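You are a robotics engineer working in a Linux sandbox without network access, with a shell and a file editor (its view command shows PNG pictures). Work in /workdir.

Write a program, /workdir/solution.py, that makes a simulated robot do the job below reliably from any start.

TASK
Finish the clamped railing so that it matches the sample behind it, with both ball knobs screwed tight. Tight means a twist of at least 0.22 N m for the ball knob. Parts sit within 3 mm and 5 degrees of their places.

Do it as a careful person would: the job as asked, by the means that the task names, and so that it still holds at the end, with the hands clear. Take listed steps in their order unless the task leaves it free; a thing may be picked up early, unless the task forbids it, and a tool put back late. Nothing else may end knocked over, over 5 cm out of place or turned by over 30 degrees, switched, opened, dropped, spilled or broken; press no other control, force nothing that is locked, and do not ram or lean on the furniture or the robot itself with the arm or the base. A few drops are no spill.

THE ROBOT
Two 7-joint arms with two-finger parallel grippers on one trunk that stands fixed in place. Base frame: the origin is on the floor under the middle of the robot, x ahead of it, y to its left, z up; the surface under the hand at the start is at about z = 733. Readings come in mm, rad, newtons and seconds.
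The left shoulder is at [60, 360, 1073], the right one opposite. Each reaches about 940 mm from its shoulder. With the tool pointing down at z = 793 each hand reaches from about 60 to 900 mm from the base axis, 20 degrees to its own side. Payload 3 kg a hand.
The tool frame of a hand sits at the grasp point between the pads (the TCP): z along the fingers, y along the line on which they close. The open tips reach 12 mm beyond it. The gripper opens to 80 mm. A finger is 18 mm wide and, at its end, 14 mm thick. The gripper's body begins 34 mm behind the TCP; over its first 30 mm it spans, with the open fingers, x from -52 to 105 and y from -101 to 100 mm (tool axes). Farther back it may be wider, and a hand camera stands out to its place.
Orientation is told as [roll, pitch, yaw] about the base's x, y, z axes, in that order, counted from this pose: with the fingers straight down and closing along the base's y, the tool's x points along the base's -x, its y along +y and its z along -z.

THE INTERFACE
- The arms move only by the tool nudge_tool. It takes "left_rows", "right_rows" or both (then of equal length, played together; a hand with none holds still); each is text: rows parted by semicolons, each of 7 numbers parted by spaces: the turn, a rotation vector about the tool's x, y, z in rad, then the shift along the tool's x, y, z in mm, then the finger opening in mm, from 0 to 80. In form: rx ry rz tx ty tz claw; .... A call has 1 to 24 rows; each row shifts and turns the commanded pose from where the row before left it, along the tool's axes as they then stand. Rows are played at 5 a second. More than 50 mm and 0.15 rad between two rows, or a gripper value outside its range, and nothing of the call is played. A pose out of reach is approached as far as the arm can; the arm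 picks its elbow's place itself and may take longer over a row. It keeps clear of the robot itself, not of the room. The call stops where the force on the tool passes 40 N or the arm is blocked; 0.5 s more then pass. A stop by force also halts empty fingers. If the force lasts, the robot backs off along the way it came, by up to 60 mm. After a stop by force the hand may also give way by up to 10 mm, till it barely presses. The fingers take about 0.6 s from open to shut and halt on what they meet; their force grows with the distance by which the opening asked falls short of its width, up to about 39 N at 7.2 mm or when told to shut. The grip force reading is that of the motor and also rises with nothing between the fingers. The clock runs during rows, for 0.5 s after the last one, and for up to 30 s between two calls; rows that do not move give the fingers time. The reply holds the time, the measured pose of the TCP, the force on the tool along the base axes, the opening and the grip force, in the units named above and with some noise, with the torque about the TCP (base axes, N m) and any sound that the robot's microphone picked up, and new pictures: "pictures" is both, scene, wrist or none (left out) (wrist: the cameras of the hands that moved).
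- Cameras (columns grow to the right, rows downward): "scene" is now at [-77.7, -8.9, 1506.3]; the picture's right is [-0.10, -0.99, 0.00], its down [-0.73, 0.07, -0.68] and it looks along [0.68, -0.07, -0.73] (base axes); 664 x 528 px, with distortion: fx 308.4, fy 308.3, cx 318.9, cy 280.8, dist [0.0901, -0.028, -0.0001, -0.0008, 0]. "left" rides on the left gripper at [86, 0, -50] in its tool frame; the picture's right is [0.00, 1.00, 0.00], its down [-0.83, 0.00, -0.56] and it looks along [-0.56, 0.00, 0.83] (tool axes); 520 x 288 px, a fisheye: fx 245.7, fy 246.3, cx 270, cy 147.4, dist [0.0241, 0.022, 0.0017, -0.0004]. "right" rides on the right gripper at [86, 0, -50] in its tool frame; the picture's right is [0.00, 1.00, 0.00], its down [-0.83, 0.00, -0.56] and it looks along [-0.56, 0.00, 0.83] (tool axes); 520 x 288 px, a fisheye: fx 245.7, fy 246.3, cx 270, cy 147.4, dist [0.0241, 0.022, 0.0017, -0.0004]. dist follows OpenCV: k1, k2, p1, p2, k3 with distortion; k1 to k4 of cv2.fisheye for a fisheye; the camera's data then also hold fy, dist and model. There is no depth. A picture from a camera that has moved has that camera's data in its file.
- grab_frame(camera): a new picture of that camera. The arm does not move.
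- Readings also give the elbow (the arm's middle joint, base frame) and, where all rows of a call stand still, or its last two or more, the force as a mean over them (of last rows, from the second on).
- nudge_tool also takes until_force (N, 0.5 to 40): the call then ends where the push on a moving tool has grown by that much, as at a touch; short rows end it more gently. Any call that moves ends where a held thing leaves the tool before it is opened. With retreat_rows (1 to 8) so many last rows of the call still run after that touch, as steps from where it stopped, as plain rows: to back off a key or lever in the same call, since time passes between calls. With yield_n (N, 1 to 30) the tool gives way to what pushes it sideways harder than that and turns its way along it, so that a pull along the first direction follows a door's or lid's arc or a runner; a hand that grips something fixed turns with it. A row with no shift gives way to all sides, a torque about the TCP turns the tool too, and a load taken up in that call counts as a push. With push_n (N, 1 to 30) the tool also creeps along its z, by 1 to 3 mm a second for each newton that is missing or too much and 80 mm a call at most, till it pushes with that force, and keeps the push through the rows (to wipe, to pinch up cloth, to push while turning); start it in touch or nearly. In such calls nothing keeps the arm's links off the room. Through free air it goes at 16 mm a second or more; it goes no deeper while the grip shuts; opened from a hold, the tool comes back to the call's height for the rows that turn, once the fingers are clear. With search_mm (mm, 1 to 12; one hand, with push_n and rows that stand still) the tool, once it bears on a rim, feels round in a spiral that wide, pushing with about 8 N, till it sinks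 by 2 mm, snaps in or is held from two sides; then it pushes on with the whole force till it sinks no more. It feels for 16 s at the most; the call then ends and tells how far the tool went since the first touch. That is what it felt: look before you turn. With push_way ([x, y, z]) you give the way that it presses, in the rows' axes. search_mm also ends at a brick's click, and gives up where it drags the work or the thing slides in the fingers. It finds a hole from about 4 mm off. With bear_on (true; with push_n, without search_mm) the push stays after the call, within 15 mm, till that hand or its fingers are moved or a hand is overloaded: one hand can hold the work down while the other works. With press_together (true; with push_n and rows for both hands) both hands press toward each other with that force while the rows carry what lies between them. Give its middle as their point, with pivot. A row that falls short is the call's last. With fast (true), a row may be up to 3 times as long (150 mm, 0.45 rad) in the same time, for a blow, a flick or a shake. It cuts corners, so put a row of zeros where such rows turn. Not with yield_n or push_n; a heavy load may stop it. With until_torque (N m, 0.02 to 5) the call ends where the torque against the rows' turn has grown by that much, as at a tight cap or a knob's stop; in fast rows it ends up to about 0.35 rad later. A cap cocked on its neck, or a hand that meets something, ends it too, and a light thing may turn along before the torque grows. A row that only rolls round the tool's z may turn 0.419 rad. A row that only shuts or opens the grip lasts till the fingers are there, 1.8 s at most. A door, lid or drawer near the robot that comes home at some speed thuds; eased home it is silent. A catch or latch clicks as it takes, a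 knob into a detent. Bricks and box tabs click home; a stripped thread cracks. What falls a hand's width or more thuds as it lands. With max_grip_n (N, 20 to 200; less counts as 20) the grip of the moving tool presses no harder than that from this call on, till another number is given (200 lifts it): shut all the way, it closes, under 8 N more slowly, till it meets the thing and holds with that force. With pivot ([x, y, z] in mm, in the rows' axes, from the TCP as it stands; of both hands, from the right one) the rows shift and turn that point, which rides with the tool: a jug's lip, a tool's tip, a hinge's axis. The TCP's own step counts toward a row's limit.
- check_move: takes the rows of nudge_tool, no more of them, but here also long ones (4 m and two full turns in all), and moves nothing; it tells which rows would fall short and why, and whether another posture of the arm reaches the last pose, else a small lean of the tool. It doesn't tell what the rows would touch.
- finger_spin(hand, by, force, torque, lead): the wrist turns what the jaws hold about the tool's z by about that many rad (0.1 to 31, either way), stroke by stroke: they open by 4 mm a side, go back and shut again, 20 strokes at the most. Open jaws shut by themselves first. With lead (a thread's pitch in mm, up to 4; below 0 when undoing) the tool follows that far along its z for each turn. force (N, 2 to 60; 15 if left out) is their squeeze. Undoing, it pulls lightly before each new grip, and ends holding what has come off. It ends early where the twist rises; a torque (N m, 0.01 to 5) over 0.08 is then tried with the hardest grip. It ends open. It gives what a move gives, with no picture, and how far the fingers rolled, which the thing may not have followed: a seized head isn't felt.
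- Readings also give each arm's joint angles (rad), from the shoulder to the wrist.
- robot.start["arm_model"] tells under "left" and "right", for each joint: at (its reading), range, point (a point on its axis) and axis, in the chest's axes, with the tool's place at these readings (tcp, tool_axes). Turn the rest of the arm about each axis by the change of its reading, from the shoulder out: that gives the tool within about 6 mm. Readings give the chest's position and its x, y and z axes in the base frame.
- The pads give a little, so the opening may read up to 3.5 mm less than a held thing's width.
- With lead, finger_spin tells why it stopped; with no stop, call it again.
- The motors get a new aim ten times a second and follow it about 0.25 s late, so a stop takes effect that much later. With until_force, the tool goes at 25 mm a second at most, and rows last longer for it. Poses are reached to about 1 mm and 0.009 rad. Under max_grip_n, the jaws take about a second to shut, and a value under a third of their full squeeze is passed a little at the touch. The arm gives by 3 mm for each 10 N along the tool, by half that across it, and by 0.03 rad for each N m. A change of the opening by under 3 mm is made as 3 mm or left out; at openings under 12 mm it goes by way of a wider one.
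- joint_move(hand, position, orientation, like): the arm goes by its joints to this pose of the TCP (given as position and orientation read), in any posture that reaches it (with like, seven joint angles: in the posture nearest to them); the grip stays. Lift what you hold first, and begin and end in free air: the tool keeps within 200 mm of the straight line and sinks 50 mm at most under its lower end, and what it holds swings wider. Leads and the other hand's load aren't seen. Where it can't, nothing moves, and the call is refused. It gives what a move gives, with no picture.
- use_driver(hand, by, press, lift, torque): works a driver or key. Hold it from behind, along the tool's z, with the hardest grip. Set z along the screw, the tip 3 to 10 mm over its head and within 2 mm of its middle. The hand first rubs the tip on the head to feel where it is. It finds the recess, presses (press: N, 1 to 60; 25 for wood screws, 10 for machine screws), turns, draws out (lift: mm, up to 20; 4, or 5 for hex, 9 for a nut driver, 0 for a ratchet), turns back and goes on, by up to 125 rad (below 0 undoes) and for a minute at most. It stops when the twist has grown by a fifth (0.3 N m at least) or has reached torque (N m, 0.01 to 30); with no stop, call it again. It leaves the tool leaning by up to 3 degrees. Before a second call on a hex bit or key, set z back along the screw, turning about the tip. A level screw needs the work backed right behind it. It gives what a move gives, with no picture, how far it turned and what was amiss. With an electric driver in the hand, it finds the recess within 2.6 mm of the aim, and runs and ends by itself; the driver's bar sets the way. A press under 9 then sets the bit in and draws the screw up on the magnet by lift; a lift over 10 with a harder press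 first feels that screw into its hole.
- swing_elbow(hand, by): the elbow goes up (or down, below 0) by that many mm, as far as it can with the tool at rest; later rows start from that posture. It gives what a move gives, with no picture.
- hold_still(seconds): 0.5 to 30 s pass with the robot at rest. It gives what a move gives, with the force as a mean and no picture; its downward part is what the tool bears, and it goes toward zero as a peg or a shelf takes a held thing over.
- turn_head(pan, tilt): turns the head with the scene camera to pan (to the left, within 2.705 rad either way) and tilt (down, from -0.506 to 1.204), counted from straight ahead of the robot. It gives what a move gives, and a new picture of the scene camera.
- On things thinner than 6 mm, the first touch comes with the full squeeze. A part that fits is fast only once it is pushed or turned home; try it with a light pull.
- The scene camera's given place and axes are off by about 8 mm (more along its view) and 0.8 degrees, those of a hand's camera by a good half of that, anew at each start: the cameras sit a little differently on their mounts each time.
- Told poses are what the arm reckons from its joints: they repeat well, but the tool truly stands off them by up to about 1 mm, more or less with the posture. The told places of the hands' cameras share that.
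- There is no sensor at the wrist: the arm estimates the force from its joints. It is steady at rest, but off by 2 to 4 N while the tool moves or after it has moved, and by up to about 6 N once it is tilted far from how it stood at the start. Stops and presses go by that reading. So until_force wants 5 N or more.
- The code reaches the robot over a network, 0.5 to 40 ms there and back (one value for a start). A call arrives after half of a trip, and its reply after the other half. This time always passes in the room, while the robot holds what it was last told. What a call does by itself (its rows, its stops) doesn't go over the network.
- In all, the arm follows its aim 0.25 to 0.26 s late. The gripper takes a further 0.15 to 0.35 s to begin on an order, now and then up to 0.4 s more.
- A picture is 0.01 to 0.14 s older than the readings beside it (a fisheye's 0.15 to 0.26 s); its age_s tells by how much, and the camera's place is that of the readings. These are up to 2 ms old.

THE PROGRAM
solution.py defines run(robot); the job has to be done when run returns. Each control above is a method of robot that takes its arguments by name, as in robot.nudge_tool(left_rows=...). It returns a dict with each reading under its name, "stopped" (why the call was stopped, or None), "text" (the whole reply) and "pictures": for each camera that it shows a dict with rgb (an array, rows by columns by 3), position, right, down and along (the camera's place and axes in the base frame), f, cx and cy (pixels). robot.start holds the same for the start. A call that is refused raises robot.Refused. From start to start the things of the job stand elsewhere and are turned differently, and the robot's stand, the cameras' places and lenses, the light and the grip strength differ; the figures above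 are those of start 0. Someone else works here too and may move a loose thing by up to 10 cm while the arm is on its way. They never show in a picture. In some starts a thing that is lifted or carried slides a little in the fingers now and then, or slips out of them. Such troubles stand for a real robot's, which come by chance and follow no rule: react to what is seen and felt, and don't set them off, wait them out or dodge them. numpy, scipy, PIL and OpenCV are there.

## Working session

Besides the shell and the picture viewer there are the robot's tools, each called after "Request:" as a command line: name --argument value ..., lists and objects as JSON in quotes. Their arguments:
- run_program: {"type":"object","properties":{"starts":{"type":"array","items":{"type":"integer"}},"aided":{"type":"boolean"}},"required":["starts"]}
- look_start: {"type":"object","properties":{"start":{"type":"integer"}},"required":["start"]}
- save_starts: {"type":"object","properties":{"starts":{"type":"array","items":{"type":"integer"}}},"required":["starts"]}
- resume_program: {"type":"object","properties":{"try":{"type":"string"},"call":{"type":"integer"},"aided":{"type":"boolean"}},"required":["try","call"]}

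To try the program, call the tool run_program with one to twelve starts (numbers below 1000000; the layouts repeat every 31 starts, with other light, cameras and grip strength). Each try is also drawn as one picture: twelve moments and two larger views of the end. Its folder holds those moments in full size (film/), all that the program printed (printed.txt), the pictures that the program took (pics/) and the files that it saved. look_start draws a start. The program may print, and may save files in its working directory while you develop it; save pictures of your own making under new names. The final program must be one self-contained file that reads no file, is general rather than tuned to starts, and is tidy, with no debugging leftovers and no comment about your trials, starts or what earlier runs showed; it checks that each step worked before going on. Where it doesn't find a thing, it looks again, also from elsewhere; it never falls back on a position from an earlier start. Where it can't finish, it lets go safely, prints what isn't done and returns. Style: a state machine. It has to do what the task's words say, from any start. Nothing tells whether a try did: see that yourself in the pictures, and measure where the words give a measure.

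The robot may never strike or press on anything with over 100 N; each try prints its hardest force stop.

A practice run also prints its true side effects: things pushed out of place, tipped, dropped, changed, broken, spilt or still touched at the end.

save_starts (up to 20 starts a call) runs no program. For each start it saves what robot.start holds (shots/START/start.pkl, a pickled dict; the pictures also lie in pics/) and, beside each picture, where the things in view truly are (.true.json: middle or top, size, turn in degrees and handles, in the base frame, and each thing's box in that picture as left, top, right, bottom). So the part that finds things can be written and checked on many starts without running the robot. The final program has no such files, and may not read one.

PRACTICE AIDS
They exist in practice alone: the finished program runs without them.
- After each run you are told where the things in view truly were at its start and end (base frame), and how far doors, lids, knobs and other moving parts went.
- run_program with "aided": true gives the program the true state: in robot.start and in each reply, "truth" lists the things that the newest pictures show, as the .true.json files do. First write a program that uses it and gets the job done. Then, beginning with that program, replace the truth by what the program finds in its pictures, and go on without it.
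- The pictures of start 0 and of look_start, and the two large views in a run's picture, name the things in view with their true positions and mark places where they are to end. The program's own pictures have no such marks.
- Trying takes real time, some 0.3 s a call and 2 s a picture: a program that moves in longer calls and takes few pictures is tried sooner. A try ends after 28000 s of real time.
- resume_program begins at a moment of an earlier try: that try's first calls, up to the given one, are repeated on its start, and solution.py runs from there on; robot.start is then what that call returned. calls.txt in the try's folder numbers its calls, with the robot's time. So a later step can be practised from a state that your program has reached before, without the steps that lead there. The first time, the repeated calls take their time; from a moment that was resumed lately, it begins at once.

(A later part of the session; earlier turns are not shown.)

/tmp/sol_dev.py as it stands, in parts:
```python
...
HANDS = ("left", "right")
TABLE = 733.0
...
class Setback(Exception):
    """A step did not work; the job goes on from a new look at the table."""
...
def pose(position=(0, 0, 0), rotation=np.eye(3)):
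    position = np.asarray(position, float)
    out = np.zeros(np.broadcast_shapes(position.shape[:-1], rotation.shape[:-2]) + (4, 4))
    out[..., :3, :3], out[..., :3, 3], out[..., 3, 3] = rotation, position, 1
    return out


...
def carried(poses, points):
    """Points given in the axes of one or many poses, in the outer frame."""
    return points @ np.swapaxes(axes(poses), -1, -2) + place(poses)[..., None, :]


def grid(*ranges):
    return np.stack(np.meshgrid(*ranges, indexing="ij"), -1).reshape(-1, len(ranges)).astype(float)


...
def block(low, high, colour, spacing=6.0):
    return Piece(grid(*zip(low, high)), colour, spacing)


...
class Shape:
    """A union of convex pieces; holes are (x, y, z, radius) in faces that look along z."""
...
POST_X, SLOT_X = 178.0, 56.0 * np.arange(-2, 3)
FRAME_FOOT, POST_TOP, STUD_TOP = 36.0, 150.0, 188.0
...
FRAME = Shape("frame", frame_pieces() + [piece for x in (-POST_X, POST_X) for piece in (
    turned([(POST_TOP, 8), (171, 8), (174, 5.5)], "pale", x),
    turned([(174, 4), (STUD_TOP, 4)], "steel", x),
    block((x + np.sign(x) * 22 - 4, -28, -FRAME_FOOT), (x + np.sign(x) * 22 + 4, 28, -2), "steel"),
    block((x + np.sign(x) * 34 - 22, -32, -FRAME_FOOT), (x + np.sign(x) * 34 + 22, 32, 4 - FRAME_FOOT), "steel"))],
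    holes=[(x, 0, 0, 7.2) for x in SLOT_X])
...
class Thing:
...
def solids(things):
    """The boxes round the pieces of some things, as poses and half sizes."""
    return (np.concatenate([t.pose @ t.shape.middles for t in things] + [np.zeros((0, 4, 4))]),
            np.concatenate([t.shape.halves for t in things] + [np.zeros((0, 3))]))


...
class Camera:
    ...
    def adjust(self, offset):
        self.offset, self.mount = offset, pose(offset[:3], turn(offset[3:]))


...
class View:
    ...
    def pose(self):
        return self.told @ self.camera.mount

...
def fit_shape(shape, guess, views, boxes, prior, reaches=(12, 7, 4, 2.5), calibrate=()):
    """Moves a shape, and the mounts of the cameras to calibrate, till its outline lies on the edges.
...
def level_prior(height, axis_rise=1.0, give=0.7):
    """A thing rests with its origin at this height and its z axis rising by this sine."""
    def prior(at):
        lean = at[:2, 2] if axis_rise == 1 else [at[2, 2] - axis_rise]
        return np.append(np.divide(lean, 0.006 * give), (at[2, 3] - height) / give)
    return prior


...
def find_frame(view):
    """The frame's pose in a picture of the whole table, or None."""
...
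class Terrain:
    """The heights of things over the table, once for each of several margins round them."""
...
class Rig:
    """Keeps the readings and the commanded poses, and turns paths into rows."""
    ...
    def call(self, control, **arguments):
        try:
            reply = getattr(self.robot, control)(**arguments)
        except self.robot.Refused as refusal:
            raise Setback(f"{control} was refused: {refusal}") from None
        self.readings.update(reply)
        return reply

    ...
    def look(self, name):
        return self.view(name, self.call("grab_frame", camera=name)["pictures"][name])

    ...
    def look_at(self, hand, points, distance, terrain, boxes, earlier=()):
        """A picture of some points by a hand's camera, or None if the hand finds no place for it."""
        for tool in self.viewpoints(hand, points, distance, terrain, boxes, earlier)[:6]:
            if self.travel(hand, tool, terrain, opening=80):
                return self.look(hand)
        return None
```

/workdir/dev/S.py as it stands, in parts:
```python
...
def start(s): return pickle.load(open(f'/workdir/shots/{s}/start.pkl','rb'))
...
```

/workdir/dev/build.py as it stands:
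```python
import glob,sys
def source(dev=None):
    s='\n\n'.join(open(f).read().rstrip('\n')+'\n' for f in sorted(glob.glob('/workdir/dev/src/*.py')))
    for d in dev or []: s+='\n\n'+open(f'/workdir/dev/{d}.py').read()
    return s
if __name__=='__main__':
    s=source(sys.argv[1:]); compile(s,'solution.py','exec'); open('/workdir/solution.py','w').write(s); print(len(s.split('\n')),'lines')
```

View /workdir/dev/a.png

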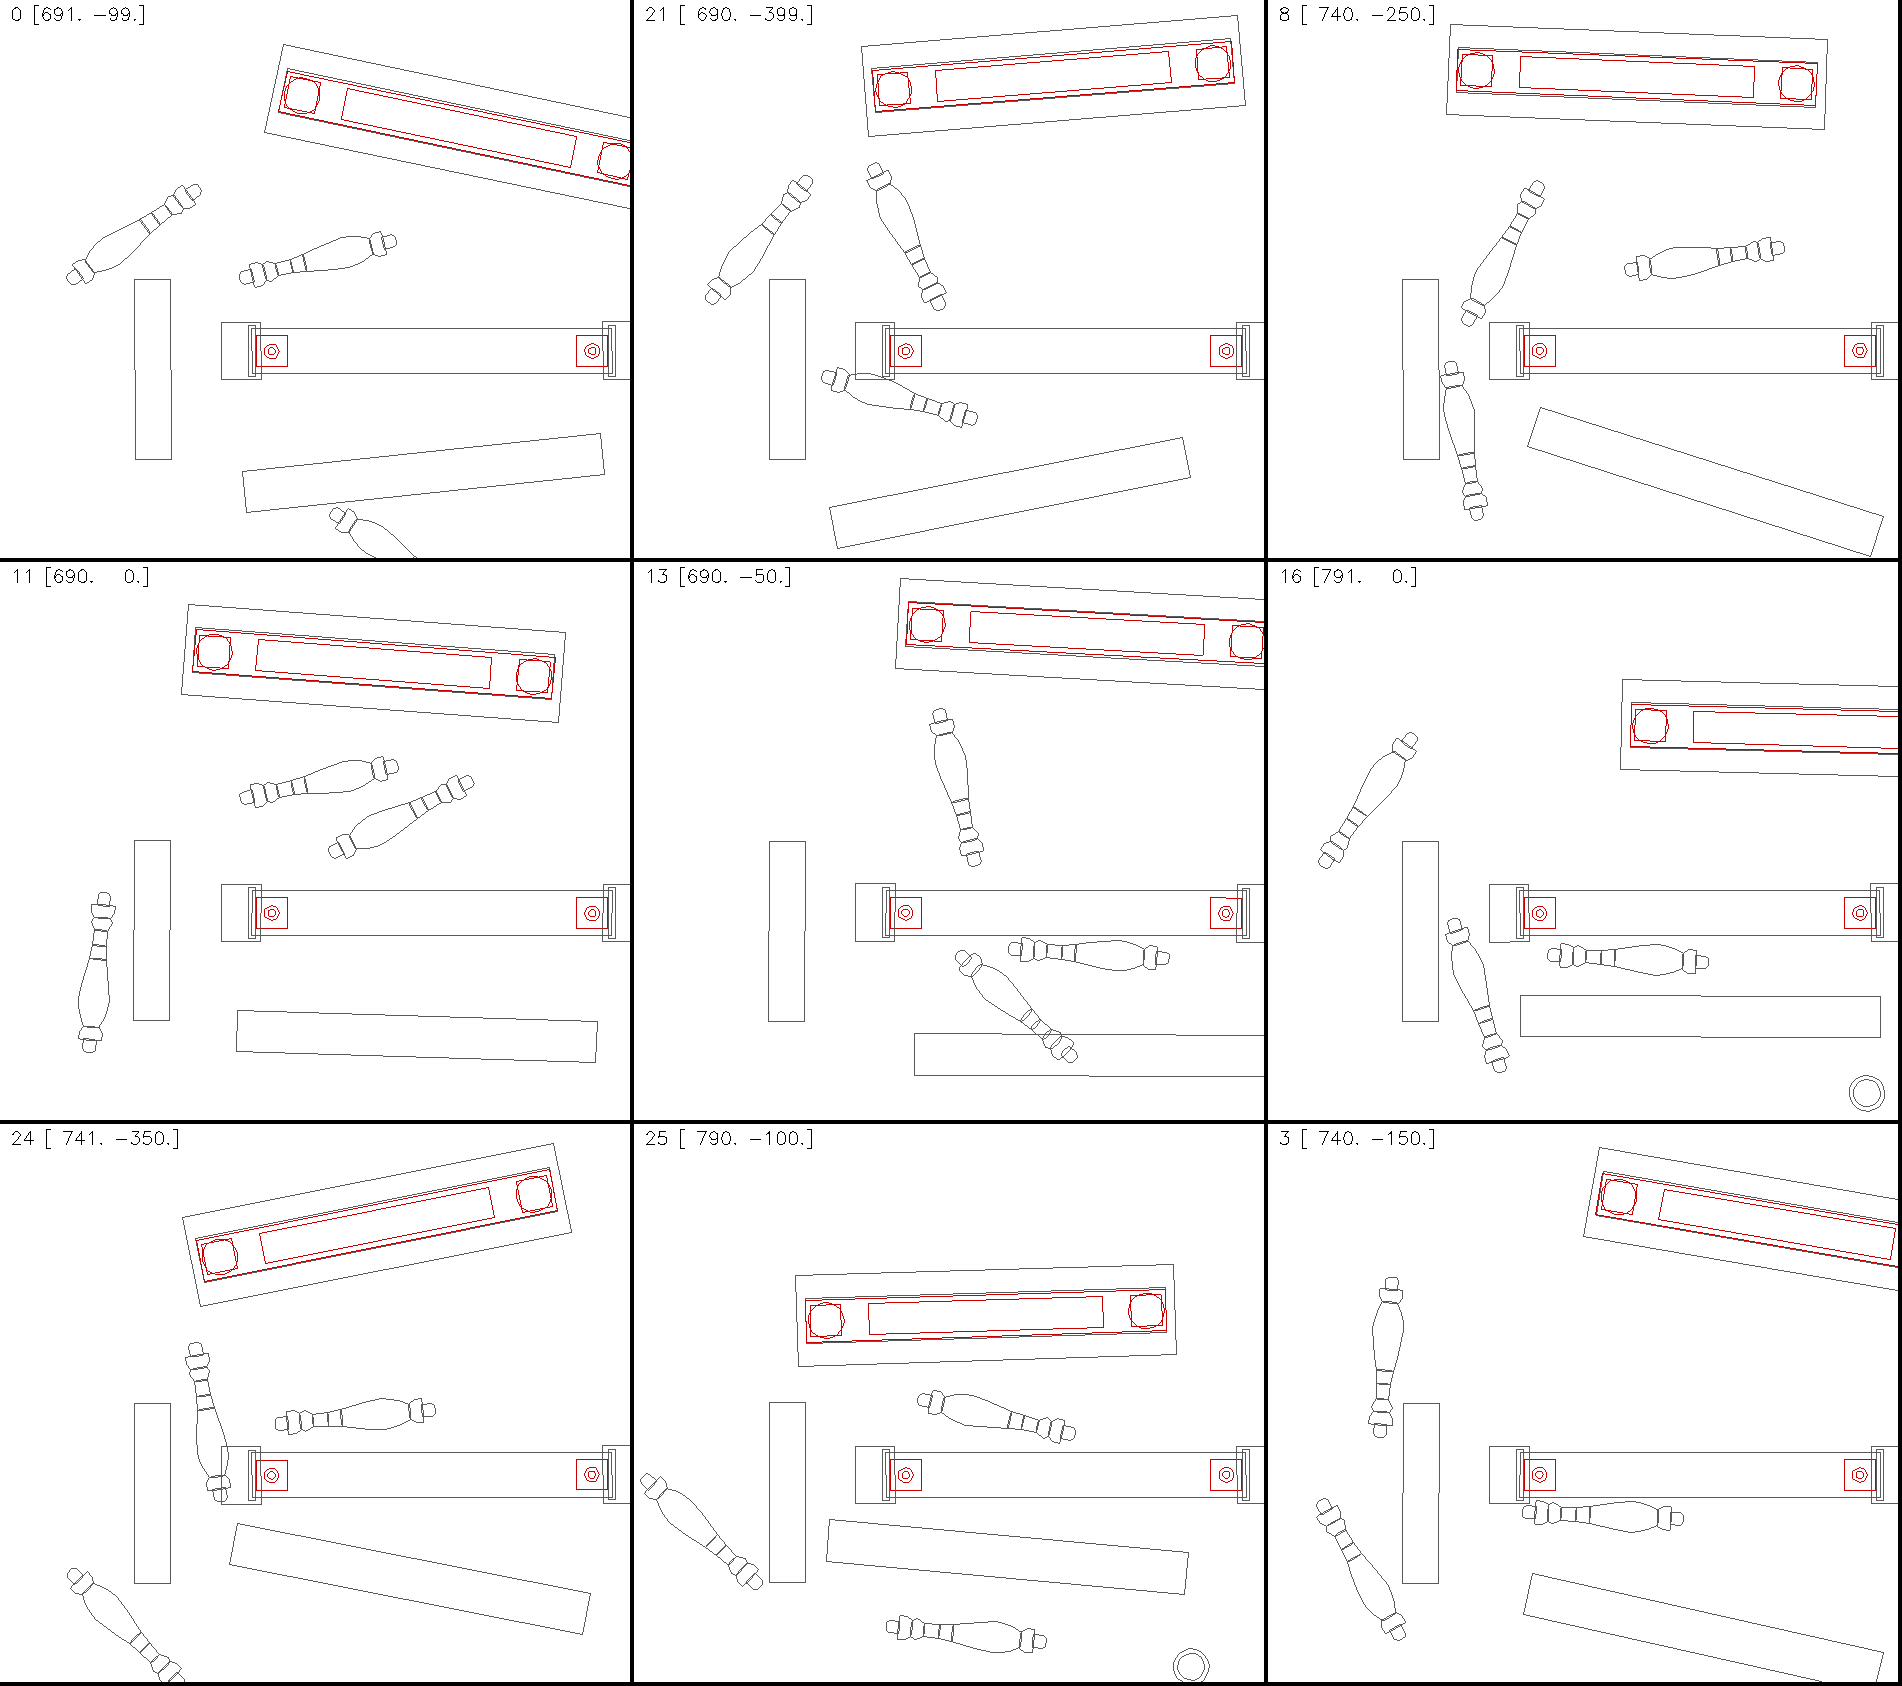

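```bash
cd /workdir/dev && python3 - <<'E'
from S import *
z=[(start(s)['left_position'],start(s)['right_position']) for s in range(31)]
z=np.array(z).reshape(-1,3); print(z.min(0),z.max(0))
print(np.array([start(s)['head pan, tilt'] for s in range(31)]).T)
E
cat > src/08_scene.py <<'E'
# ---------------------------------------------------------------- what is known of the table

def guard(low, high, at=pose()):
    """A block of space to keep out of."""
    return Thing(Shape("guard", [block(low, high, "other", 100)]), at)


class Scene:
    """Finds and keeps the poses of the frame, the fixed things round it and the parts."""

    def __init__(self, rig):
        self.rig, self.frame, self.fixtures, self.loose, self.fitted = rig, None, [], [], []
        self.surveyed, self.frame_views = False, []

    def things(self, but=None):
        return [thing for thing in self.fixtures + self.loose + self.fitted if thing is not but]

    def terrain(self, but=None):
        """All that a hand has to keep clear of; before the survey, wherever something may stand."""
        if self.frame is None:
            return Terrain([guard((350, -800, TABLE), (1150, 800, TABLE + 320))])
        zones = [((-450, -400, -36), (450, -120, 290)), ((-700, -120, -36), (700, 400, 30)),
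                 ((-700, -120, -36), (-250, 400, 160)), ((250, -120, -36), (700, 400, 160))]
        return Terrain(self.things(but) + [guard(*zone, self.frame) for zone in zones if not self.surveyed])

    def park(self):
        terrain = self.terrain()
        for hand in HANDS:
            self.rig.park(hand, terrain)

    def locate(self):
        """Finds the frame with the head's camera, turning the head if it has to."""
        pan, tilt = self.rig.readings["head pan, tilt"]
        for turn_by in (0, -0.3, 0.3, -0.6, 0.6):
            if turn_by:
                self.rig.call("turn_head", pan=pan + turn_by, tilt=tilt)
            view = self.rig.look("scene")
            self.frame = find_frame(view)
            if self.frame is not None:
                self.fixtures, self.frame_views = [Thing(FRAME, self.frame)], [view]
                return
        raise Setback("the frame is not in sight")

    def tour(self, hand, targets, varied=False):
        """Pictures of sets of points, given in the frame's axes, each from some distance."""
        terrain, boxes, views = self.terrain(), solids(self.things()), []
        for points, distance in targets:
            view = self.rig.look_at(hand, carried(self.frame, points), distance, terrain, boxes, views if varied else ())
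            views += [view] if view else []
        return views

    def table_views(self, close_ups=False, distance=330):
        """Pictures of the whole table by all cameras; with close_ups, also of the frame's holes from several sides."""
        holes = grid(SLOT_X, [0], [2])
        whole = np.concatenate([holes, grid([-POST_X, POST_X], [0], [STUD_TOP])])
        zones = [((0, 100, 200, 300), (-48, -90, -160)), ((250, 370, 490), (-120, 20, 160)), ((0, 120, 240), (50, 150, 280))]
        views = [self.rig.look("scene")]
        for hand, side in zip(HANDS, (1, -1)):
            if close_ups:
                views += self.tour(hand, [(whole, 330), (holes, 200), (holes, 280), (holes, 240)], varied=True)
            views += self.tour(hand, [(grid(side * np.array(xs), ys, [-20]), distance) for xs, ys in zones])
            self.rig.park(hand, self.terrain())
        return views

    def calibrate(self, views):
        """Fits the frame and the mounts of the cameras to each other."""
        fit = fit_shape(FRAME, self.frame, views, solids([]), level_prior(TABLE + FRAME_FOOT, give=0.5),
                        (30, 22, 16, 12, 8, 6, 4, 2.5, 2), list(self.rig.cameras.values()))
        if fit.support < 0.55:
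            for camera in self.rig.cameras.values():
                camera.adjust(np.zeros(6))
            raise Setback("the cameras do not agree on where the frame is")
        self.frame = self.fixtures[0].pose = fit.pose
E
cat > tail_survey.py <<'E'
import pickle
def run(robot):
    rig=Rig(robot); out={'start':robot.start,'views':[]}; sc=Scene(rig)
    raw=rig.view
    def view(name,picture):
        v=raw(name,picture); out['views'].append(('v',name,picture,v.robot_boxes,{k:x for k,x in rig.readings.items() if k not in('pictures','text','arm_model')})); return v
    rig.view=view
    sc.park(); sc.locate(); V=sc.table_views(True); sc.calibrate(V)
    pickle.dump(out,open('views.pkl','wb'))
E
python3 build.py tail_survey
```

```text
[ 333.5 -468.1 1076.2] [ 653.7  405.4 1182.6]
[[-0.1  -0.07 -0.09 -0.15 -0.01 -0.02 -0.02  0.11 -0.26  0.13 -0.05  0.02  0.01 -0.26 -0.09 -0.14 -0.06 -0.07 -0.08 -0.19 -0.13 -0.4  -0.12  0.05 -0.36 -0.06  0.01  0.04  0.12 -0.17 -0.03]
 [ 0.82  0.81  0.76  0.77  0.75  0.75  0.83  0.84  0.76  0.8   0.78  0.82  0.79  0.78  0.81  0.77  0.73  0.82  0.86  0.82  0.75  0.76  0.81  0.8   0.79  0.71  0.8   0.77  0.84  0.69  0.71]]
1364 lines
```

Request:
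run_program --starts '[1,2,4,6,7,9,10,12,14,15]' --aided true

```text
start 1: the program ran to its end; ended at 81 s after 39 calls; force stops 0; side effects: none; picture: runs/015_start1/film.png
truly, at the start (base frame, mm): brown vase baluster middle [828.0, 330.0, 749.0], turned -107.0 degrees; teal bobbin baluster middle [660.0, -310.0, 828.0], turned -90.0 degrees; brown vase baluster middle [519.0, 285.0, 749.0], turned -155.0 degrees; teal bobbin baluster middle [730.0, -310.0, 828.0], turned -90.0 degrees; brown vase baluster middle [799.0, -90.0, 749.0], turned -19.0 degrees; top rail middle [561.0, -32.0, 746.0], turned -73.0 degrees; ball knob middle [517.0, -275.0, 757.0], turned -87.0 degrees; ball knob middle [484.0, -357.0, 757.0], turned -65.0 degrees
truly, at the end (base frame, mm): brown vase baluster middle [828.0, 330.0, 749.0], turned -107.0 degrees; teal bobbin baluster middle [660.0, -310.0, 828.0], turned -90.0 degrees; brown vase baluster middle [519.0, 285.0, 749.0], turned -155.0 degrees; teal bobbin baluster middle [730.0, -310.0, 828.0], turned -90.0 degrees; brown vase baluster middle [799.0, -90.0, 749.0], turned -19.0 degrees; top rail middle [561.0, -32.0, 746.0], turned -73.0 degrees; ball knob middle [517.0, -275.0, 757.0], turned -87.0 degrees; ball knob middle [484.0, -357.0, 757.0], turned -65.0 degrees

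start 2: the program ran to its end; ended at 77 s after 39 calls; force stops 0; side effects: none; picture: runs/015_start2/film.png
truly, at the start (base frame, mm): brown vase baluster middle [573.0, 61.0, 749.0], turned -162.0 degrees; teal bobbin baluster middle [760.0, -410.0, 828.0], turned -90.0 degrees; brown vase baluster middle [654.0, 141.0, 749.0], turned 63.0 degrees; teal bobbin baluster middle [830.0, -410.0, 828.0], turned -90.0 degrees; brown vase baluster middle [785.0, 309.0, 749.0], turned -146.0 degrees; top rail middle [644.0, -100.0, 746.0], turned -91.0 degrees; ball knob middle [581.0, -359.0, 757.0], turned 12.0 degrees; ball knob middle [620.0, -459.0, 757.0], turned -52.0 degrees
truly, at the end (base frame, mm): brown vase baluster middle [573.0, 61.0, 749.0], turned -162.0 degrees; teal bobbin baluster middle [760.0, -410.0, 828.0], turned -90.0 degrees; brown vase baluster middle [654.0, 141.0, 749.0], turned 63.0 degrees; teal bobbin baluster middle [830.0, -410.0, 828.0], turned -90.0 degrees; brown vase baluster middle [785.0, 309.0, 749.0], turned -146.0 degrees; top rail middle [644.0, -100.0, 746.0], turned -91.0 degrees; ball knob middle [581.0, -359.0, 757.0], turned 12.0 degrees; ball knob middle [620.0, -459.0, 757.0], turned -52.0 degrees

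start 4: the program ran to its end; ended at 82 s after 40 calls; force stops 0; side effects: none; picture: runs/015_start4/film.png
truly, at the start (base frame, mm): brown vase baluster middle [523.0, 227.0, 749.0], turned 82.0 degrees; teal bobbin baluster middle [660.0, -310.0, 828.0], turned -90.0 degrees; brown vase baluster middle [735.0, -25.0, 749.0], turned -177.0 degrees; teal bobbin baluster middle [730.0, -310.0, 828.0], turned -90.0 degrees; brown vase baluster middle [418.0, 82.0, 749.0], turned 142.0 degrees; top rail middle [578.0, -30.0, 746.0], turned -89.0 degrees; ball knob middle [467.0, -188.0, 757.0], turned -71.0 degrees; ball knob middle [508.0, -294.0, 757.0], turned -133.0 degrees
truly, at the end (base frame, mm): brown vase baluster middle [523.0, 227.0, 749.0], turned 82.0 degrees; teal bobbin baluster middle [660.0, -310.0, 828.0], turned -90.0 degrees; brown vase baluster middle [735.0, -25.0, 749.0], turned -177.0 degrees; teal bobbin baluster middle [730.0, -310.0, 828.0], turned -90.0 degrees; brown vase baluster middle [418.0, 82.0, 749.0], turned 142.0 degrees; top rail middle [578.0, -30.0, 746.0], turned -89.0 degrees; ball knob middle [467.0, -188.0, 757.0], turned -71.0 degrees; ball knob middle [508.0, -294.0, 757.0], turned -133.0 degrees

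start 6: the program ran to its end; ended at 80 s after 40 calls; force stops 0; side effects: none; picture: runs/015_start6/film.png
truly, at the start (base frame, mm): brown vase baluster middle [790.0, 386.0, 749.0], turned 42.0 degrees; teal bobbin baluster middle [660.0, -310.0, 828.0], turned -90.0 degrees; brown vase baluster middle [756.0, -22.0, 749.0], turned 20.0 degrees; teal bobbin baluster middle [730.0, -310.0, 828.0], turned -90.0 degrees; brown vase baluster middle [735.0, 382.0, 749.0], turned 57.0 degrees; top rail middle [508.0, 23.0, 746.0], turned 63.0 degrees; ball knob middle [548.0, -236.0, 757.0], turned 175.0 degrees; ball knob middle [468.0, -360.0, 757.0], turned -20.0 degrees
truly, at the end (base frame, mm): brown vase baluster middle [790.0, 386.0, 749.0], turned 42.0 degrees; teal bobbin baluster middle [660.0, -310.0, 828.0], turned -90.0 degrees; brown vase baluster middle [756.0, -22.0, 749.0], turned 20.0 degrees; teal bobbin baluster middle [730.0, -310.0, 828.0], turned -90.0 degrees; brown vase baluster middle [735.0, 382.0, 749.0], turned 57.0 degrees; top rail middle [508.0, 23.0, 746.0], turned 63.0 degrees; ball knob middle [548.0, -236.0, 757.0], turned 175.0 degrees; ball knob middle [468.0, -360.0, 757.0], turned -20.0 degrees

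start 7: the program ran to its end; ended at 83 s after 41 calls; force stops 0; side effects: none; picture: runs/015_start7/film.png
truly, at the start (base frame, mm): brown vase baluster middle [840.0, 272.0, 749.0], turned -17.0 degrees; teal bobbin baluster middle [660.0, -210.0, 828.0], turned -90.0 degrees; brown vase baluster middle [837.0, 372.0, 749.0], turned 146.0 degrees; teal bobbin baluster middle [730.0, -210.0, 828.0], turned -90.0 degrees; brown vase baluster middle [497.0, 384.0, 749.0], turned 20.0 degrees; top rail middle [498.0, 105.0, 746.0], turned -121.0 degrees; ball knob middle [571.0, -143.0, 757.0], turned -158.0 degrees; ball knob middle [547.0, -246.0, 757.0], turned -80.0 degrees
truly, at the end (base frame, mm): brown vase baluster middle [840.0, 272.0, 749.0], turned -17.0 degrees; teal bobbin baluster middle [660.0, -210.0, 828.0], turned -90.0 degrees; brown vase baluster middle [837.0, 372.0, 749.0], turned 146.0 degrees; teal bobbin baluster middle [730.0, -210.0, 828.0], turned -90.0 degrees; brown vase baluster middle [497.0, 384.0, 749.0], turned 20.0 degrees; top rail middle [498.0, 105.0, 746.0], turned -121.0 degrees; ball knob middle [571.0, -143.0, 757.0], turned -158.0 degrees; ball knob middle [547.0, -246.0, 757.0], turned -80.0 degrees

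start 9: the program ran to its end; ended at 81 s after 39 calls; force stops 0; side effects: none; picture: runs/015_start9/film.png
truly, at the start (base frame, mm): brown vase baluster middle [501.0, 292.0, 749.0], turned -103.0 degrees; teal bobbin baluster middle [660.0, -260.0, 828.0], turned -90.0 degrees; brown vase baluster middle [814.0, 128.0, 749.0], turned -117.0 degrees; teal bobbin baluster middle [730.0, -260.0, 828.0], turned -90.0 degrees; brown vase baluster middle [513.0, 389.0, 749.0], turned -22.0 degrees; top rail middle [564.0, 33.0, 746.0], turned 75.0 degrees; ball knob middle [577.0, -241.0, 757.0], turned -94.0 degrees; ball knob middle [461.0, -260.0, 757.0], turned -87.0 degrees
truly, at the end (base frame, mm): brown vase baluster middle [501.0, 292.0, 749.0], turned -103.0 degrees; teal bobbin baluster middle [660.0, -260.0, 828.0], turned -90.0 degrees; brown vase baluster middle [814.0, 128.0, 749.0], turned -117.0 degrees; teal bobbin baluster middle [730.0, -260.0, 828.0], turned -90.0 degrees; brown vase baluster middle [513.0, 389.0, 749.0], turned -22.0 degrees; top rail middle [564.0, 33.0, 746.0], turned 75.0 degrees; ball knob middle [577.0, -241.0, 757.0], turned -94.0 degrees; ball knob middle [461.0, -260.0, 757.0], turned -87.0 degrees

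start 10: the program ran to its end; ended at 82 s after 40 calls; force stops 0; side effects: none; picture: runs/015_start10/film.png
truly, at the start (base frame, mm): brown vase baluster middle [626.0, 177.0, 749.0], turned 1.0 degrees; teal bobbin baluster middle [660.0, -310.0, 828.0], turned -90.0 degrees; brown vase baluster middle [823.0, 57.0, 749.0], turned -55.0 degrees; teal bobbin baluster middle [730.0, -310.0, 828.0], turned -90.0 degrees; brown vase baluster middle [779.0, 128.0, 749.0], turned -20.0 degrees; top rail middle [546.0, 5.0, 746.0], turned -77.0 degrees; ball knob middle [543.0, -256.0, 757.0], turned -65.0 degrees; ball knob middle [553.0, -329.0, 757.0], turned 48.0 degrees
truly, at the end (base frame, mm): brown vase baluster middle [626.0, 177.0, 749.0], turned 1.0 degrees; teal bobbin baluster middle [660.0, -310.0, 828.0], turned -90.0 degrees; brown vase baluster middle [823.0, 57.0, 749.0], turned -55.0 degrees; teal bobbin baluster middle [730.0, -310.0, 828.0], turned -90.0 degrees; brown vase baluster middle [779.0, 128.0, 749.0], turned -20.0 degrees; top rail middle [546.0, 5.0, 746.0], turned -77.0 degrees; ball knob middle [543.0, -256.0, 757.0], turned -65.0 degrees; ball knob middle [553.0, -329.0, 757.0], turned 48.0 degrees

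start 12: the program ran to its end; ended at 80 s after 39 calls; force stops 0; side effects: none; picture: runs/015_start12/film.png
truly, at the start (base frame, mm): brown vase baluster middle [611.0, 202.0, 749.0], turned 49.0 degrees; teal bobbin baluster middle [710.0, -360.0, 828.0], turned -90.0 degrees; brown vase baluster middle [795.0, 56.0, 749.0], turned -172.0 degrees; teal bobbin baluster middle [780.0, -360.0, 828.0], turned -90.0 degrees; brown vase baluster middle [674.0, 318.0, 749.0], turned -69.0 degrees; top rail middle [634.0, -59.0, 746.0], turned -90.0 degrees; ball knob middle [571.0, -305.0, 757.0], turned -115.0 degrees; ball knob middle [713.0, -440.0, 757.0], turned -105.0 degrees
truly, at the end (base frame, mm): brown vase baluster middle [611.0, 202.0, 749.0], turned 49.0 degrees; teal bobbin baluster middle [710.0, -360.0, 828.0], turned -90.0 degrees; brown vase baluster middle [795.0, 56.0, 749.0], turned -172.0 degrees; teal bobbin baluster middle [780.0, -360.0, 828.0], turned -90.0 degrees; brown vase baluster middle [674.0, 318.0, 749.0], turned -69.0 degrees; top rail middle [634.0, -59.0, 746.0], turned -90.0 degrees; ball knob middle [571.0, -305.0, 757.0], turned -115.0 degrees; ball knob middle [713.0, -440.0, 757.0], turned -105.0 degrees

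start 14: the program ran to its end; ended at 79 s after 41 calls; force stops 0; side effects: none; picture: runs/015_start14/film.png
truly, at the start (base frame, mm): brown vase baluster middle [492.0, 131.0, 749.0], turned -83.0 degrees; teal bobbin baluster middle [660.0, -410.0, 828.0], turned -90.0 degrees; brown vase baluster middle [589.0, 253.0, 749.0], turned -94.0 degrees; teal bobbin baluster middle [730.0, -410.0, 828.0], turned -90.0 degrees; brown vase baluster middle [712.0, 311.0, 749.0], turned 77.0 degrees; top rail middle [569.0, -82.0, 746.0], turned -85.0 degrees; ball knob middle [507.0, -347.0, 757.0], turned -107.0 degrees; ball knob middle [437.0, -428.0, 757.0], turned -121.0 degrees
truly, at the end (base frame, mm): brown vase baluster middle [492.0, 131.0, 749.0], turned -83.0 degrees; teal bobbin baluster middle [660.0, -410.0, 828.0], turned -90.0 degrees; brown vase baluster middle [589.0, 253.0, 749.0], turned -94.0 degrees; teal bobbin baluster middle [730.0, -410.0, 828.0], turned -90.0 degrees; brown vase baluster middle [712.0, 311.0, 749.0], turned 77.0 degrees; top rail middle [569.0, -82.0, 746.0], turned -85.0 degrees; ball knob middle [507.0, -347.0, 757.0], turned -107.0 degrees; ball knob middle [437.0, -428.0, 757.0], turned -121.0 degrees

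start 15: the program ran to its end; ended at 80 s after 40 calls; force stops 0; side effects: none; picture: runs/015_start15/film.png
truly, at the start (base frame, mm): brown vase baluster middle [774.0, 22.0, 749.0], turned -26.0 degrees; teal bobbin baluster middle [660.0, -410.0, 828.0], turned -90.0 degrees; brown vase baluster middle [735.0, 312.0, 749.0], turned -76.0 degrees; teal bobbin baluster middle [730.0, -410.0, 828.0], turned -90.0 degrees; brown vase baluster middle [633.0, -66.0, 749.0], turned 176.0 degrees; top rail middle [511.0, -103.0, 746.0], turned -89.0 degrees; ball knob middle [447.0, -349.0, 757.0], turned -79.0 degrees; ball knob middle [510.0, -452.0, 757.0], turned -124.0 degrees
truly, at the end (base frame, mm): brown vase baluster middle [774.0, 22.0, 749.0], turned -26.0 degrees; teal bobbin baluster middle [660.0, -410.0, 828.0], turned -90.0 degrees; brown vase baluster middle [735.0, 312.0, 749.0], turned -76.0 degrees; teal bobbin baluster middle [730.0, -410.0, 828.0], turned -90.0 degrees; brown vase baluster middle [633.0, -66.0, 749.0], turned 176.0 degrees; top rail middle [511.0, -103.0, 746.0], turned -89.0 degrees; ball knob middle [447.0, -349.0, 757.0], turned -79.0 degrees; ball knob middle [510.0, -452.0, 757.0], turned -124.0 degrees
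```

Request:
run_program --starts '[17,18,19,20,22,23,26,27,29,30]' --aided true

```text
start 17: the program ran to its end; ended at 80 s after 39 calls; force stops 0; side effects: none; picture: runs/016_start17/film.png
truly, at the start (base frame, mm): brown vase baluster middle [468.0, 111.0, 749.0], turned 138.0 degrees; teal bobbin baluster middle [660.0, -410.0, 828.0], turned -90.0 degrees; brown vase baluster middle [554.0, 310.0, 749.0], turned 92.0 degrees; teal bobbin baluster middle [730.0, -410.0, 828.0], turned -90.0 degrees; brown vase baluster middle [497.0, 262.0, 749.0], turned -129.0 degrees; top rail middle [553.0, -96.0, 746.0], turned -95.0 degrees; ball knob middle [590.0, -368.0, 757.0], turned 66.0 degrees; ball knob middle [521.0, -488.0, 757.0], turned 12.0 degrees
truly, at the end (base frame, mm): brown vase baluster middle [468.0, 111.0, 749.0], turned 138.0 degrees; teal bobbin baluster middle [660.0, -410.0, 828.0], turned -90.0 degrees; brown vase baluster middle [554.0, 310.0, 749.0], turned 92.0 degrees; teal bobbin baluster middle [730.0, -410.0, 828.0], turned -90.0 degrees; brown vase baluster middle [497.0, 262.0, 749.0], turned -129.0 degrees; top rail middle [553.0, -96.0, 746.0], turned -95.0 degrees; ball knob middle [590.0, -368.0, 757.0], turned 66.0 degrees; ball knob middle [521.0, -488.0, 757.0], turned 12.0 degrees

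start 18: the program ran to its end; ended at 82 s after 41 calls; force stops 0; side effects: none; picture: runs/016_start18/film.png
truly, at the start (base frame, mm): brown vase baluster middle [617.0, 81.0, 749.0], turned 119.0 degrees; teal bobbin baluster middle [660.0, -460.0, 828.0], turned -90.0 degrees; brown vase baluster middle [541.0, 211.0, 749.0], turned 78.0 degrees; teal bobbin baluster middle [730.0, -460.0, 828.0], turned -90.0 degrees; brown vase baluster middle [626.0, 246.0, 749.0], turned 75.0 degrees; top rail middle [461.0, -85.0, 746.0], turned 127.0 degrees; ball knob middle [454.0, -308.0, 757.0], turned 64.0 degrees; ball knob middle [482.0, -418.0, 757.0], turned -113.0 degrees; finished railing sample middle [949.0, -163.0, 892.0], turned -106.0 degrees
truly, at the end (base frame, mm): brown vase baluster middle [617.0, 81.0, 749.0], turned 119.0 degrees; teal bobbin baluster middle [660.0, -460.0, 828.0], turned -90.0 degrees; brown vase baluster middle [541.0, 211.0, 749.0], turned 78.0 degrees; teal bobbin baluster middle [730.0, -460.0, 828.0], turned -90.0 degrees; brown vase baluster middle [626.0, 246.0, 749.0], turned 75.0 degrees; top rail middle [461.0, -85.0, 746.0], turned 127.0 degrees; ball knob middle [454.0, -308.0, 757.0], turned 64.0 degrees; ball knob middle [482.0, -418.0, 757.0], turned -113.0 degrees

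start 19: the program ran to its end; ended at 82 s after 40 calls; force stops 0; side effects: none; picture: runs/016_start19/film.png
truly, at the start (base frame, mm): brown vase baluster middle [596.0, 156.0, 749.0], turned -90.0 degrees; teal bobbin baluster middle [660.0, -510.0, 828.0], turned -90.0 degrees; brown vase baluster middle [754.0, 170.0, 749.0], turned -112.0 degrees; teal bobbin baluster middle [730.0, -510.0, 828.0], turned -90.0 degrees; brown vase baluster middle [796.0, 26.0, 749.0], turned -127.0 degrees; top rail middle [511.0, -123.0, 746.0], turned 65.0 degrees; ball knob middle [552.0, -367.0, 757.0], turned -6.0 degrees; ball knob middle [506.0, -434.0, 757.0], turned -146.0 degrees
truly, at the end (base frame, mm): brown vase baluster middle [596.0, 156.0, 749.0], turned -90.0 degrees; teal bobbin baluster middle [660.0, -510.0, 828.0], turned -90.0 degrees; brown vase baluster middle [754.0, 170.0, 749.0], turned -112.0 degrees; teal bobbin baluster middle [730.0, -510.0, 828.0], turned -90.0 degrees; brown vase baluster middle [796.0, 26.0, 749.0], turned -127.0 degrees; top rail middle [511.0, -123.0, 746.0], turned 65.0 degrees; ball knob middle [552.0, -367.0, 757.0], turned -6.0 degrees; ball knob middle [506.0, -434.0, 757.0], turned -146.0 degrees

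start 20: the program ran to its end; ended at 79 s after 39 calls; force stops 0; side effects: none; picture: runs/016_start20/film.png
truly, at the start (base frame, mm): brown vase baluster middle [811.0, -13.0, 749.0], turned -168.0 degrees; teal bobbin baluster middle [710.0, -460.0, 828.0], turned -90.0 degrees; brown vase baluster middle [727.0, 109.0, 749.0], turned 95.0 degrees; teal bobbin baluster middle [780.0, -460.0, 828.0], turned -90.0 degrees; brown vase baluster middle [734.0, 255.0, 749.0], turned -78.0 degrees; top rail middle [613.0, -137.0, 746.0], turned -101.0 degrees; ball knob middle [505.0, -327.0, 757.0], turned -77.0 degrees; ball knob middle [584.0, -427.0, 757.0], turned -71.0 degrees
truly, at the end (base frame, mm): brown vase baluster middle [811.0, -13.0, 749.0], turned -168.0 degrees; teal bobbin baluster middle [710.0, -460.0, 828.0], turned -90.0 degrees; brown vase baluster middle [727.0, 109.0, 749.0], turned 95.0 degrees; teal bobbin baluster middle [780.0, -460.0, 828.0], turned -90.0 degrees; brown vase baluster middle [734.0, 255.0, 749.0], turned -78.0 degrees; top rail middle [613.0, -137.0, 746.0], turned -101.0 degrees; ball knob middle [505.0, -327.0, 757.0], turned -77.0 degrees; ball knob middle [584.0, -427.0, 757.0], turned -71.0 degrees

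start 22: the program ran to its end; ended at 77 s after 40 calls; force stops 0; side effects: none; picture: runs/016_start22/film.png
truly, at the start (base frame, mm): brown vase baluster middle [756.0, 82.0, 749.0], turned 174.0 degrees; teal bobbin baluster middle [660.0, -410.0, 828.0], turned -90.0 degrees; brown vase baluster middle [826.0, 183.0, 749.0], turned -142.0 degrees; teal bobbin baluster middle [730.0, -410.0, 828.0], turned -90.0 degrees; brown vase baluster middle [651.0, 309.0, 749.0], turned -112.0 degrees; top rail middle [502.0, -119.0, 746.0], turned 74.0 degrees; ball knob middle [511.0, -389.0, 757.0], turned -107.0 degrees; ball knob middle [522.0, -487.0, 757.0], turned -119.0 degrees
truly, at the end (base frame, mm): brown vase baluster middle [756.0, 82.0, 749.0], turned 174.0 degrees; teal bobbin baluster middle [660.0, -410.0, 828.0], turned -90.0 degrees; brown vase baluster middle [826.0, 183.0, 749.0], turned -142.0 degrees; teal bobbin baluster middle [730.0, -410.0, 828.0], turned -90.0 degrees; brown vase baluster middle [651.0, 309.0, 749.0], turned -112.0 degrees; top rail middle [502.0, -119.0, 746.0], turned 74.0 degrees; ball knob middle [511.0, -389.0, 757.0], turned -107.0 degrees; ball knob middle [522.0, -487.0, 757.0], turned -119.0 degrees

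start 23: the program ran to its end; ended at 80 s after 39 calls; force stops 0; side effects: none; picture: runs/016_start23/film.png
truly, at the start (base frame, mm): brown vase baluster middle [775.0, 397.0, 749.0], turned -133.0 degrees; teal bobbin baluster middle [660.0, -310.0, 828.0], turned -90.0 degrees; brown vase baluster middle [659.0, 410.0, 749.0], turned 72.0 degrees; teal bobbin baluster middle [730.0, -310.0, 828.0], turned -90.0 degrees; brown vase baluster middle [806.0, 85.0, 749.0], turned 82.0 degrees; top rail middle [534.0, 91.0, 746.0], turned -109.0 degrees; ball knob middle [519.0, -207.0, 757.0], turned -90.0 degrees; ball knob middle [590.0, -310.0, 757.0], turned -74.0 degrees
truly, at the end (base frame, mm): brown vase baluster middle [775.0, 397.0, 749.0], turned -133.0 degrees; teal bobbin baluster middle [660.0, -310.0, 828.0], turned -90.0 degrees; brown vase baluster middle [659.0, 410.0, 749.0], turned 72.0 degrees; teal bobbin baluster middle [730.0, -310.0, 828.0], turned -90.0 degrees; brown vase baluster middle [806.0, 85.0, 749.0], turned 82.0 degrees; top rail middle [534.0, 91.0, 746.0], turned -109.0 degrees; ball knob middle [519.0, -207.0, 757.0], turned -90.0 degrees; ball knob middle [590.0, -310.0, 757.0], turned -74.0 degrees

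start 26: the program ran to its end; ended at 83 s after 41 calls; force stops 0; side effects: none; picture: runs/016_start26/film.png
truly, at the start (base frame, mm): brown vase baluster middle [829.0, 329.0, 749.0], turned -120.0 degrees; teal bobbin baluster middle [660.0, -310.0, 828.0], turned -90.0 degrees; brown vase baluster middle [572.0, 81.0, 760.0], turned -24.0 degrees; teal bobbin baluster middle [730.0, -310.0, 828.0], turned -90.0 degrees; brown vase baluster middle [802.0, 91.0, 749.0], turned 173.0 degrees; top rail middle [526.0, -3.0, 746.0], turned -79.0 degrees; ball knob middle [572.0, -250.0, 757.0], turned -102.0 degrees; ball knob middle [655.0, -373.0, 757.0], turned -89.0 degrees
truly, at the end (base frame, mm): brown vase baluster middle [829.0, 329.0, 749.0], turned -120.0 degrees; teal bobbin baluster middle [660.0, -310.0, 828.0], turned -90.0 degrees; brown vase baluster middle [572.0, 81.0, 760.0], turned -24.0 degrees; teal bobbin baluster middle [730.0, -310.0, 828.0], turned -90.0 degrees; brown vase baluster middle [802.0, 91.0, 749.0], turned 173.0 degrees; top rail middle [526.0, -3.0, 746.0], turned -79.0 degrees; ball knob middle [572.0, -250.0, 757.0], turned -102.0 degrees; ball knob middle [655.0, -373.0, 757.0], turned -89.0 degrees

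start 27: the program ran to its end; ended at 80 s after 39 calls; force stops 0; side effects: none; picture: runs/016_start27/film.png
truly, at the start (base frame, mm): brown vase baluster middle [668.0, 274.0, 749.0], turned 92.0 degrees; teal bobbin baluster middle [710.0, -310.0, 828.0], turned -90.0 degrees; brown vase baluster middle [508.0, 210.0, 749.0], turned 125.0 degrees; teal bobbin baluster middle [780.0, -310.0, 828.0], turned -90.0 degrees; brown vase baluster middle [811.0, 18.0, 749.0], turned 9.0 degrees; top rail middle [586.0, 30.0, 746.0], turned -88.0 degrees; ball knob middle [616.0, -264.0, 757.0], turned -95.0 degrees; ball knob middle [601.0, -362.0, 757.0], turned -142.0 degrees
truly, at the end (base frame, mm): brown vase baluster middle [668.0, 274.0, 749.0], turned 92.0 degrees; teal bobbin baluster middle [710.0, -310.0, 828.0], turned -90.0 degrees; brown vase baluster middle [508.0, 210.0, 749.0], turned 125.0 degrees; teal bobbin baluster middle [780.0, -310.0, 828.0], turned -90.0 degrees; brown vase baluster middle [811.0, 18.0, 749.0], turned 9.0 degrees; top rail middle [586.0, 30.0, 746.0], turned -88.0 degrees; ball knob middle [616.0, -264.0, 757.0], turned -95.0 degrees; ball knob middle [601.0, -362.0, 757.0], turned -142.0 degrees

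start 29: the program ran to its end; ended at 79 s after 39 calls; force stops 0; side effects: none; picture: runs/016_start29/film.png
truly, at the start (base frame, mm): brown vase baluster middle [741.0, 201.0, 749.0], turned 69.0 degrees; teal bobbin baluster middle [660.0, -510.0, 828.0], turned -90.0 degrees; brown vase baluster middle [768.0, -111.0, 749.0], turned 28.0 degrees; teal bobbin baluster middle [730.0, -510.0, 828.0], turned -90.0 degrees; brown vase baluster middle [838.0, 47.0, 749.0], turned 165.0 degrees; top rail middle [542.0, -216.0, 746.0], turned -82.0 degrees; ball knob middle [538.0, -471.0, 757.0], turned -117.0 degrees; ball knob middle [588.0, -564.0, 757.0], turned -79.0 degrees
truly, at the end (base frame, mm): brown vase baluster middle [741.0, 201.0, 749.0], turned 69.0 degrees; teal bobbin baluster middle [660.0, -510.0, 828.0], turned -90.0 degrees; brown vase baluster middle [768.0, -111.0, 749.0], turned 28.0 degrees; teal bobbin baluster middle [730.0, -510.0, 828.0], turned -90.0 degrees; brown vase baluster middle [838.0, 47.0, 749.0], turned 165.0 degrees; top rail middle [542.0, -216.0, 746.0], turned -82.0 degrees; ball knob middle [538.0, -471.0, 757.0], turned -117.0 degrees; ball knob middle [588.0, -564.0, 757.0], turned -79.0 degrees

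start 30: the program ran to its end; ended at 78 s after 40 calls; force stops 0; side effects: none; picture: runs/016_start30/film.png
truly, at the start (base frame, mm): brown vase baluster middle [565.0, 369.0, 749.0], turned -37.0 degrees; teal bobbin baluster middle [660.0, -360.0, 828.0], turned -90.0 degrees; brown vase baluster middle [834.0, 298.0, 749.0], turned -151.0 degrees; teal bobbin baluster middle [730.0, -360.0, 828.0], turned -90.0 degrees; brown vase baluster middle [615.0, 5.0, 759.0], turned -163.0 degrees; top rail middle [553.0, -19.0, 746.0], turned -85.0 degrees; ball knob middle [559.0, -345.0, 757.0], turned -51.0 degrees; ball knob middle [455.0, -405.0, 757.0], turned 20.0 degrees
truly, at the end (base frame, mm): brown vase baluster middle [565.0, 369.0, 749.0], turned -37.0 degrees; teal bobbin baluster middle [660.0, -360.0, 828.0], turned -90.0 degrees; brown vase baluster middle [834.0, 298.0, 749.0], turned -151.0 degrees; teal bobbin baluster middle [730.0, -360.0, 828.0], turned -90.0 degrees; brown vase baluster middle [615.0, 5.0, 759.0], turned -163.0 degrees; top rail middle [553.0, -19.0, 746.0], turned -85.0 degrees; ball knob middle [559.0, -345.0, 757.0], turned -51.0 degrees; ball knob middle [455.0, -405.0, 757.0], turned 20.0 degrees
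```

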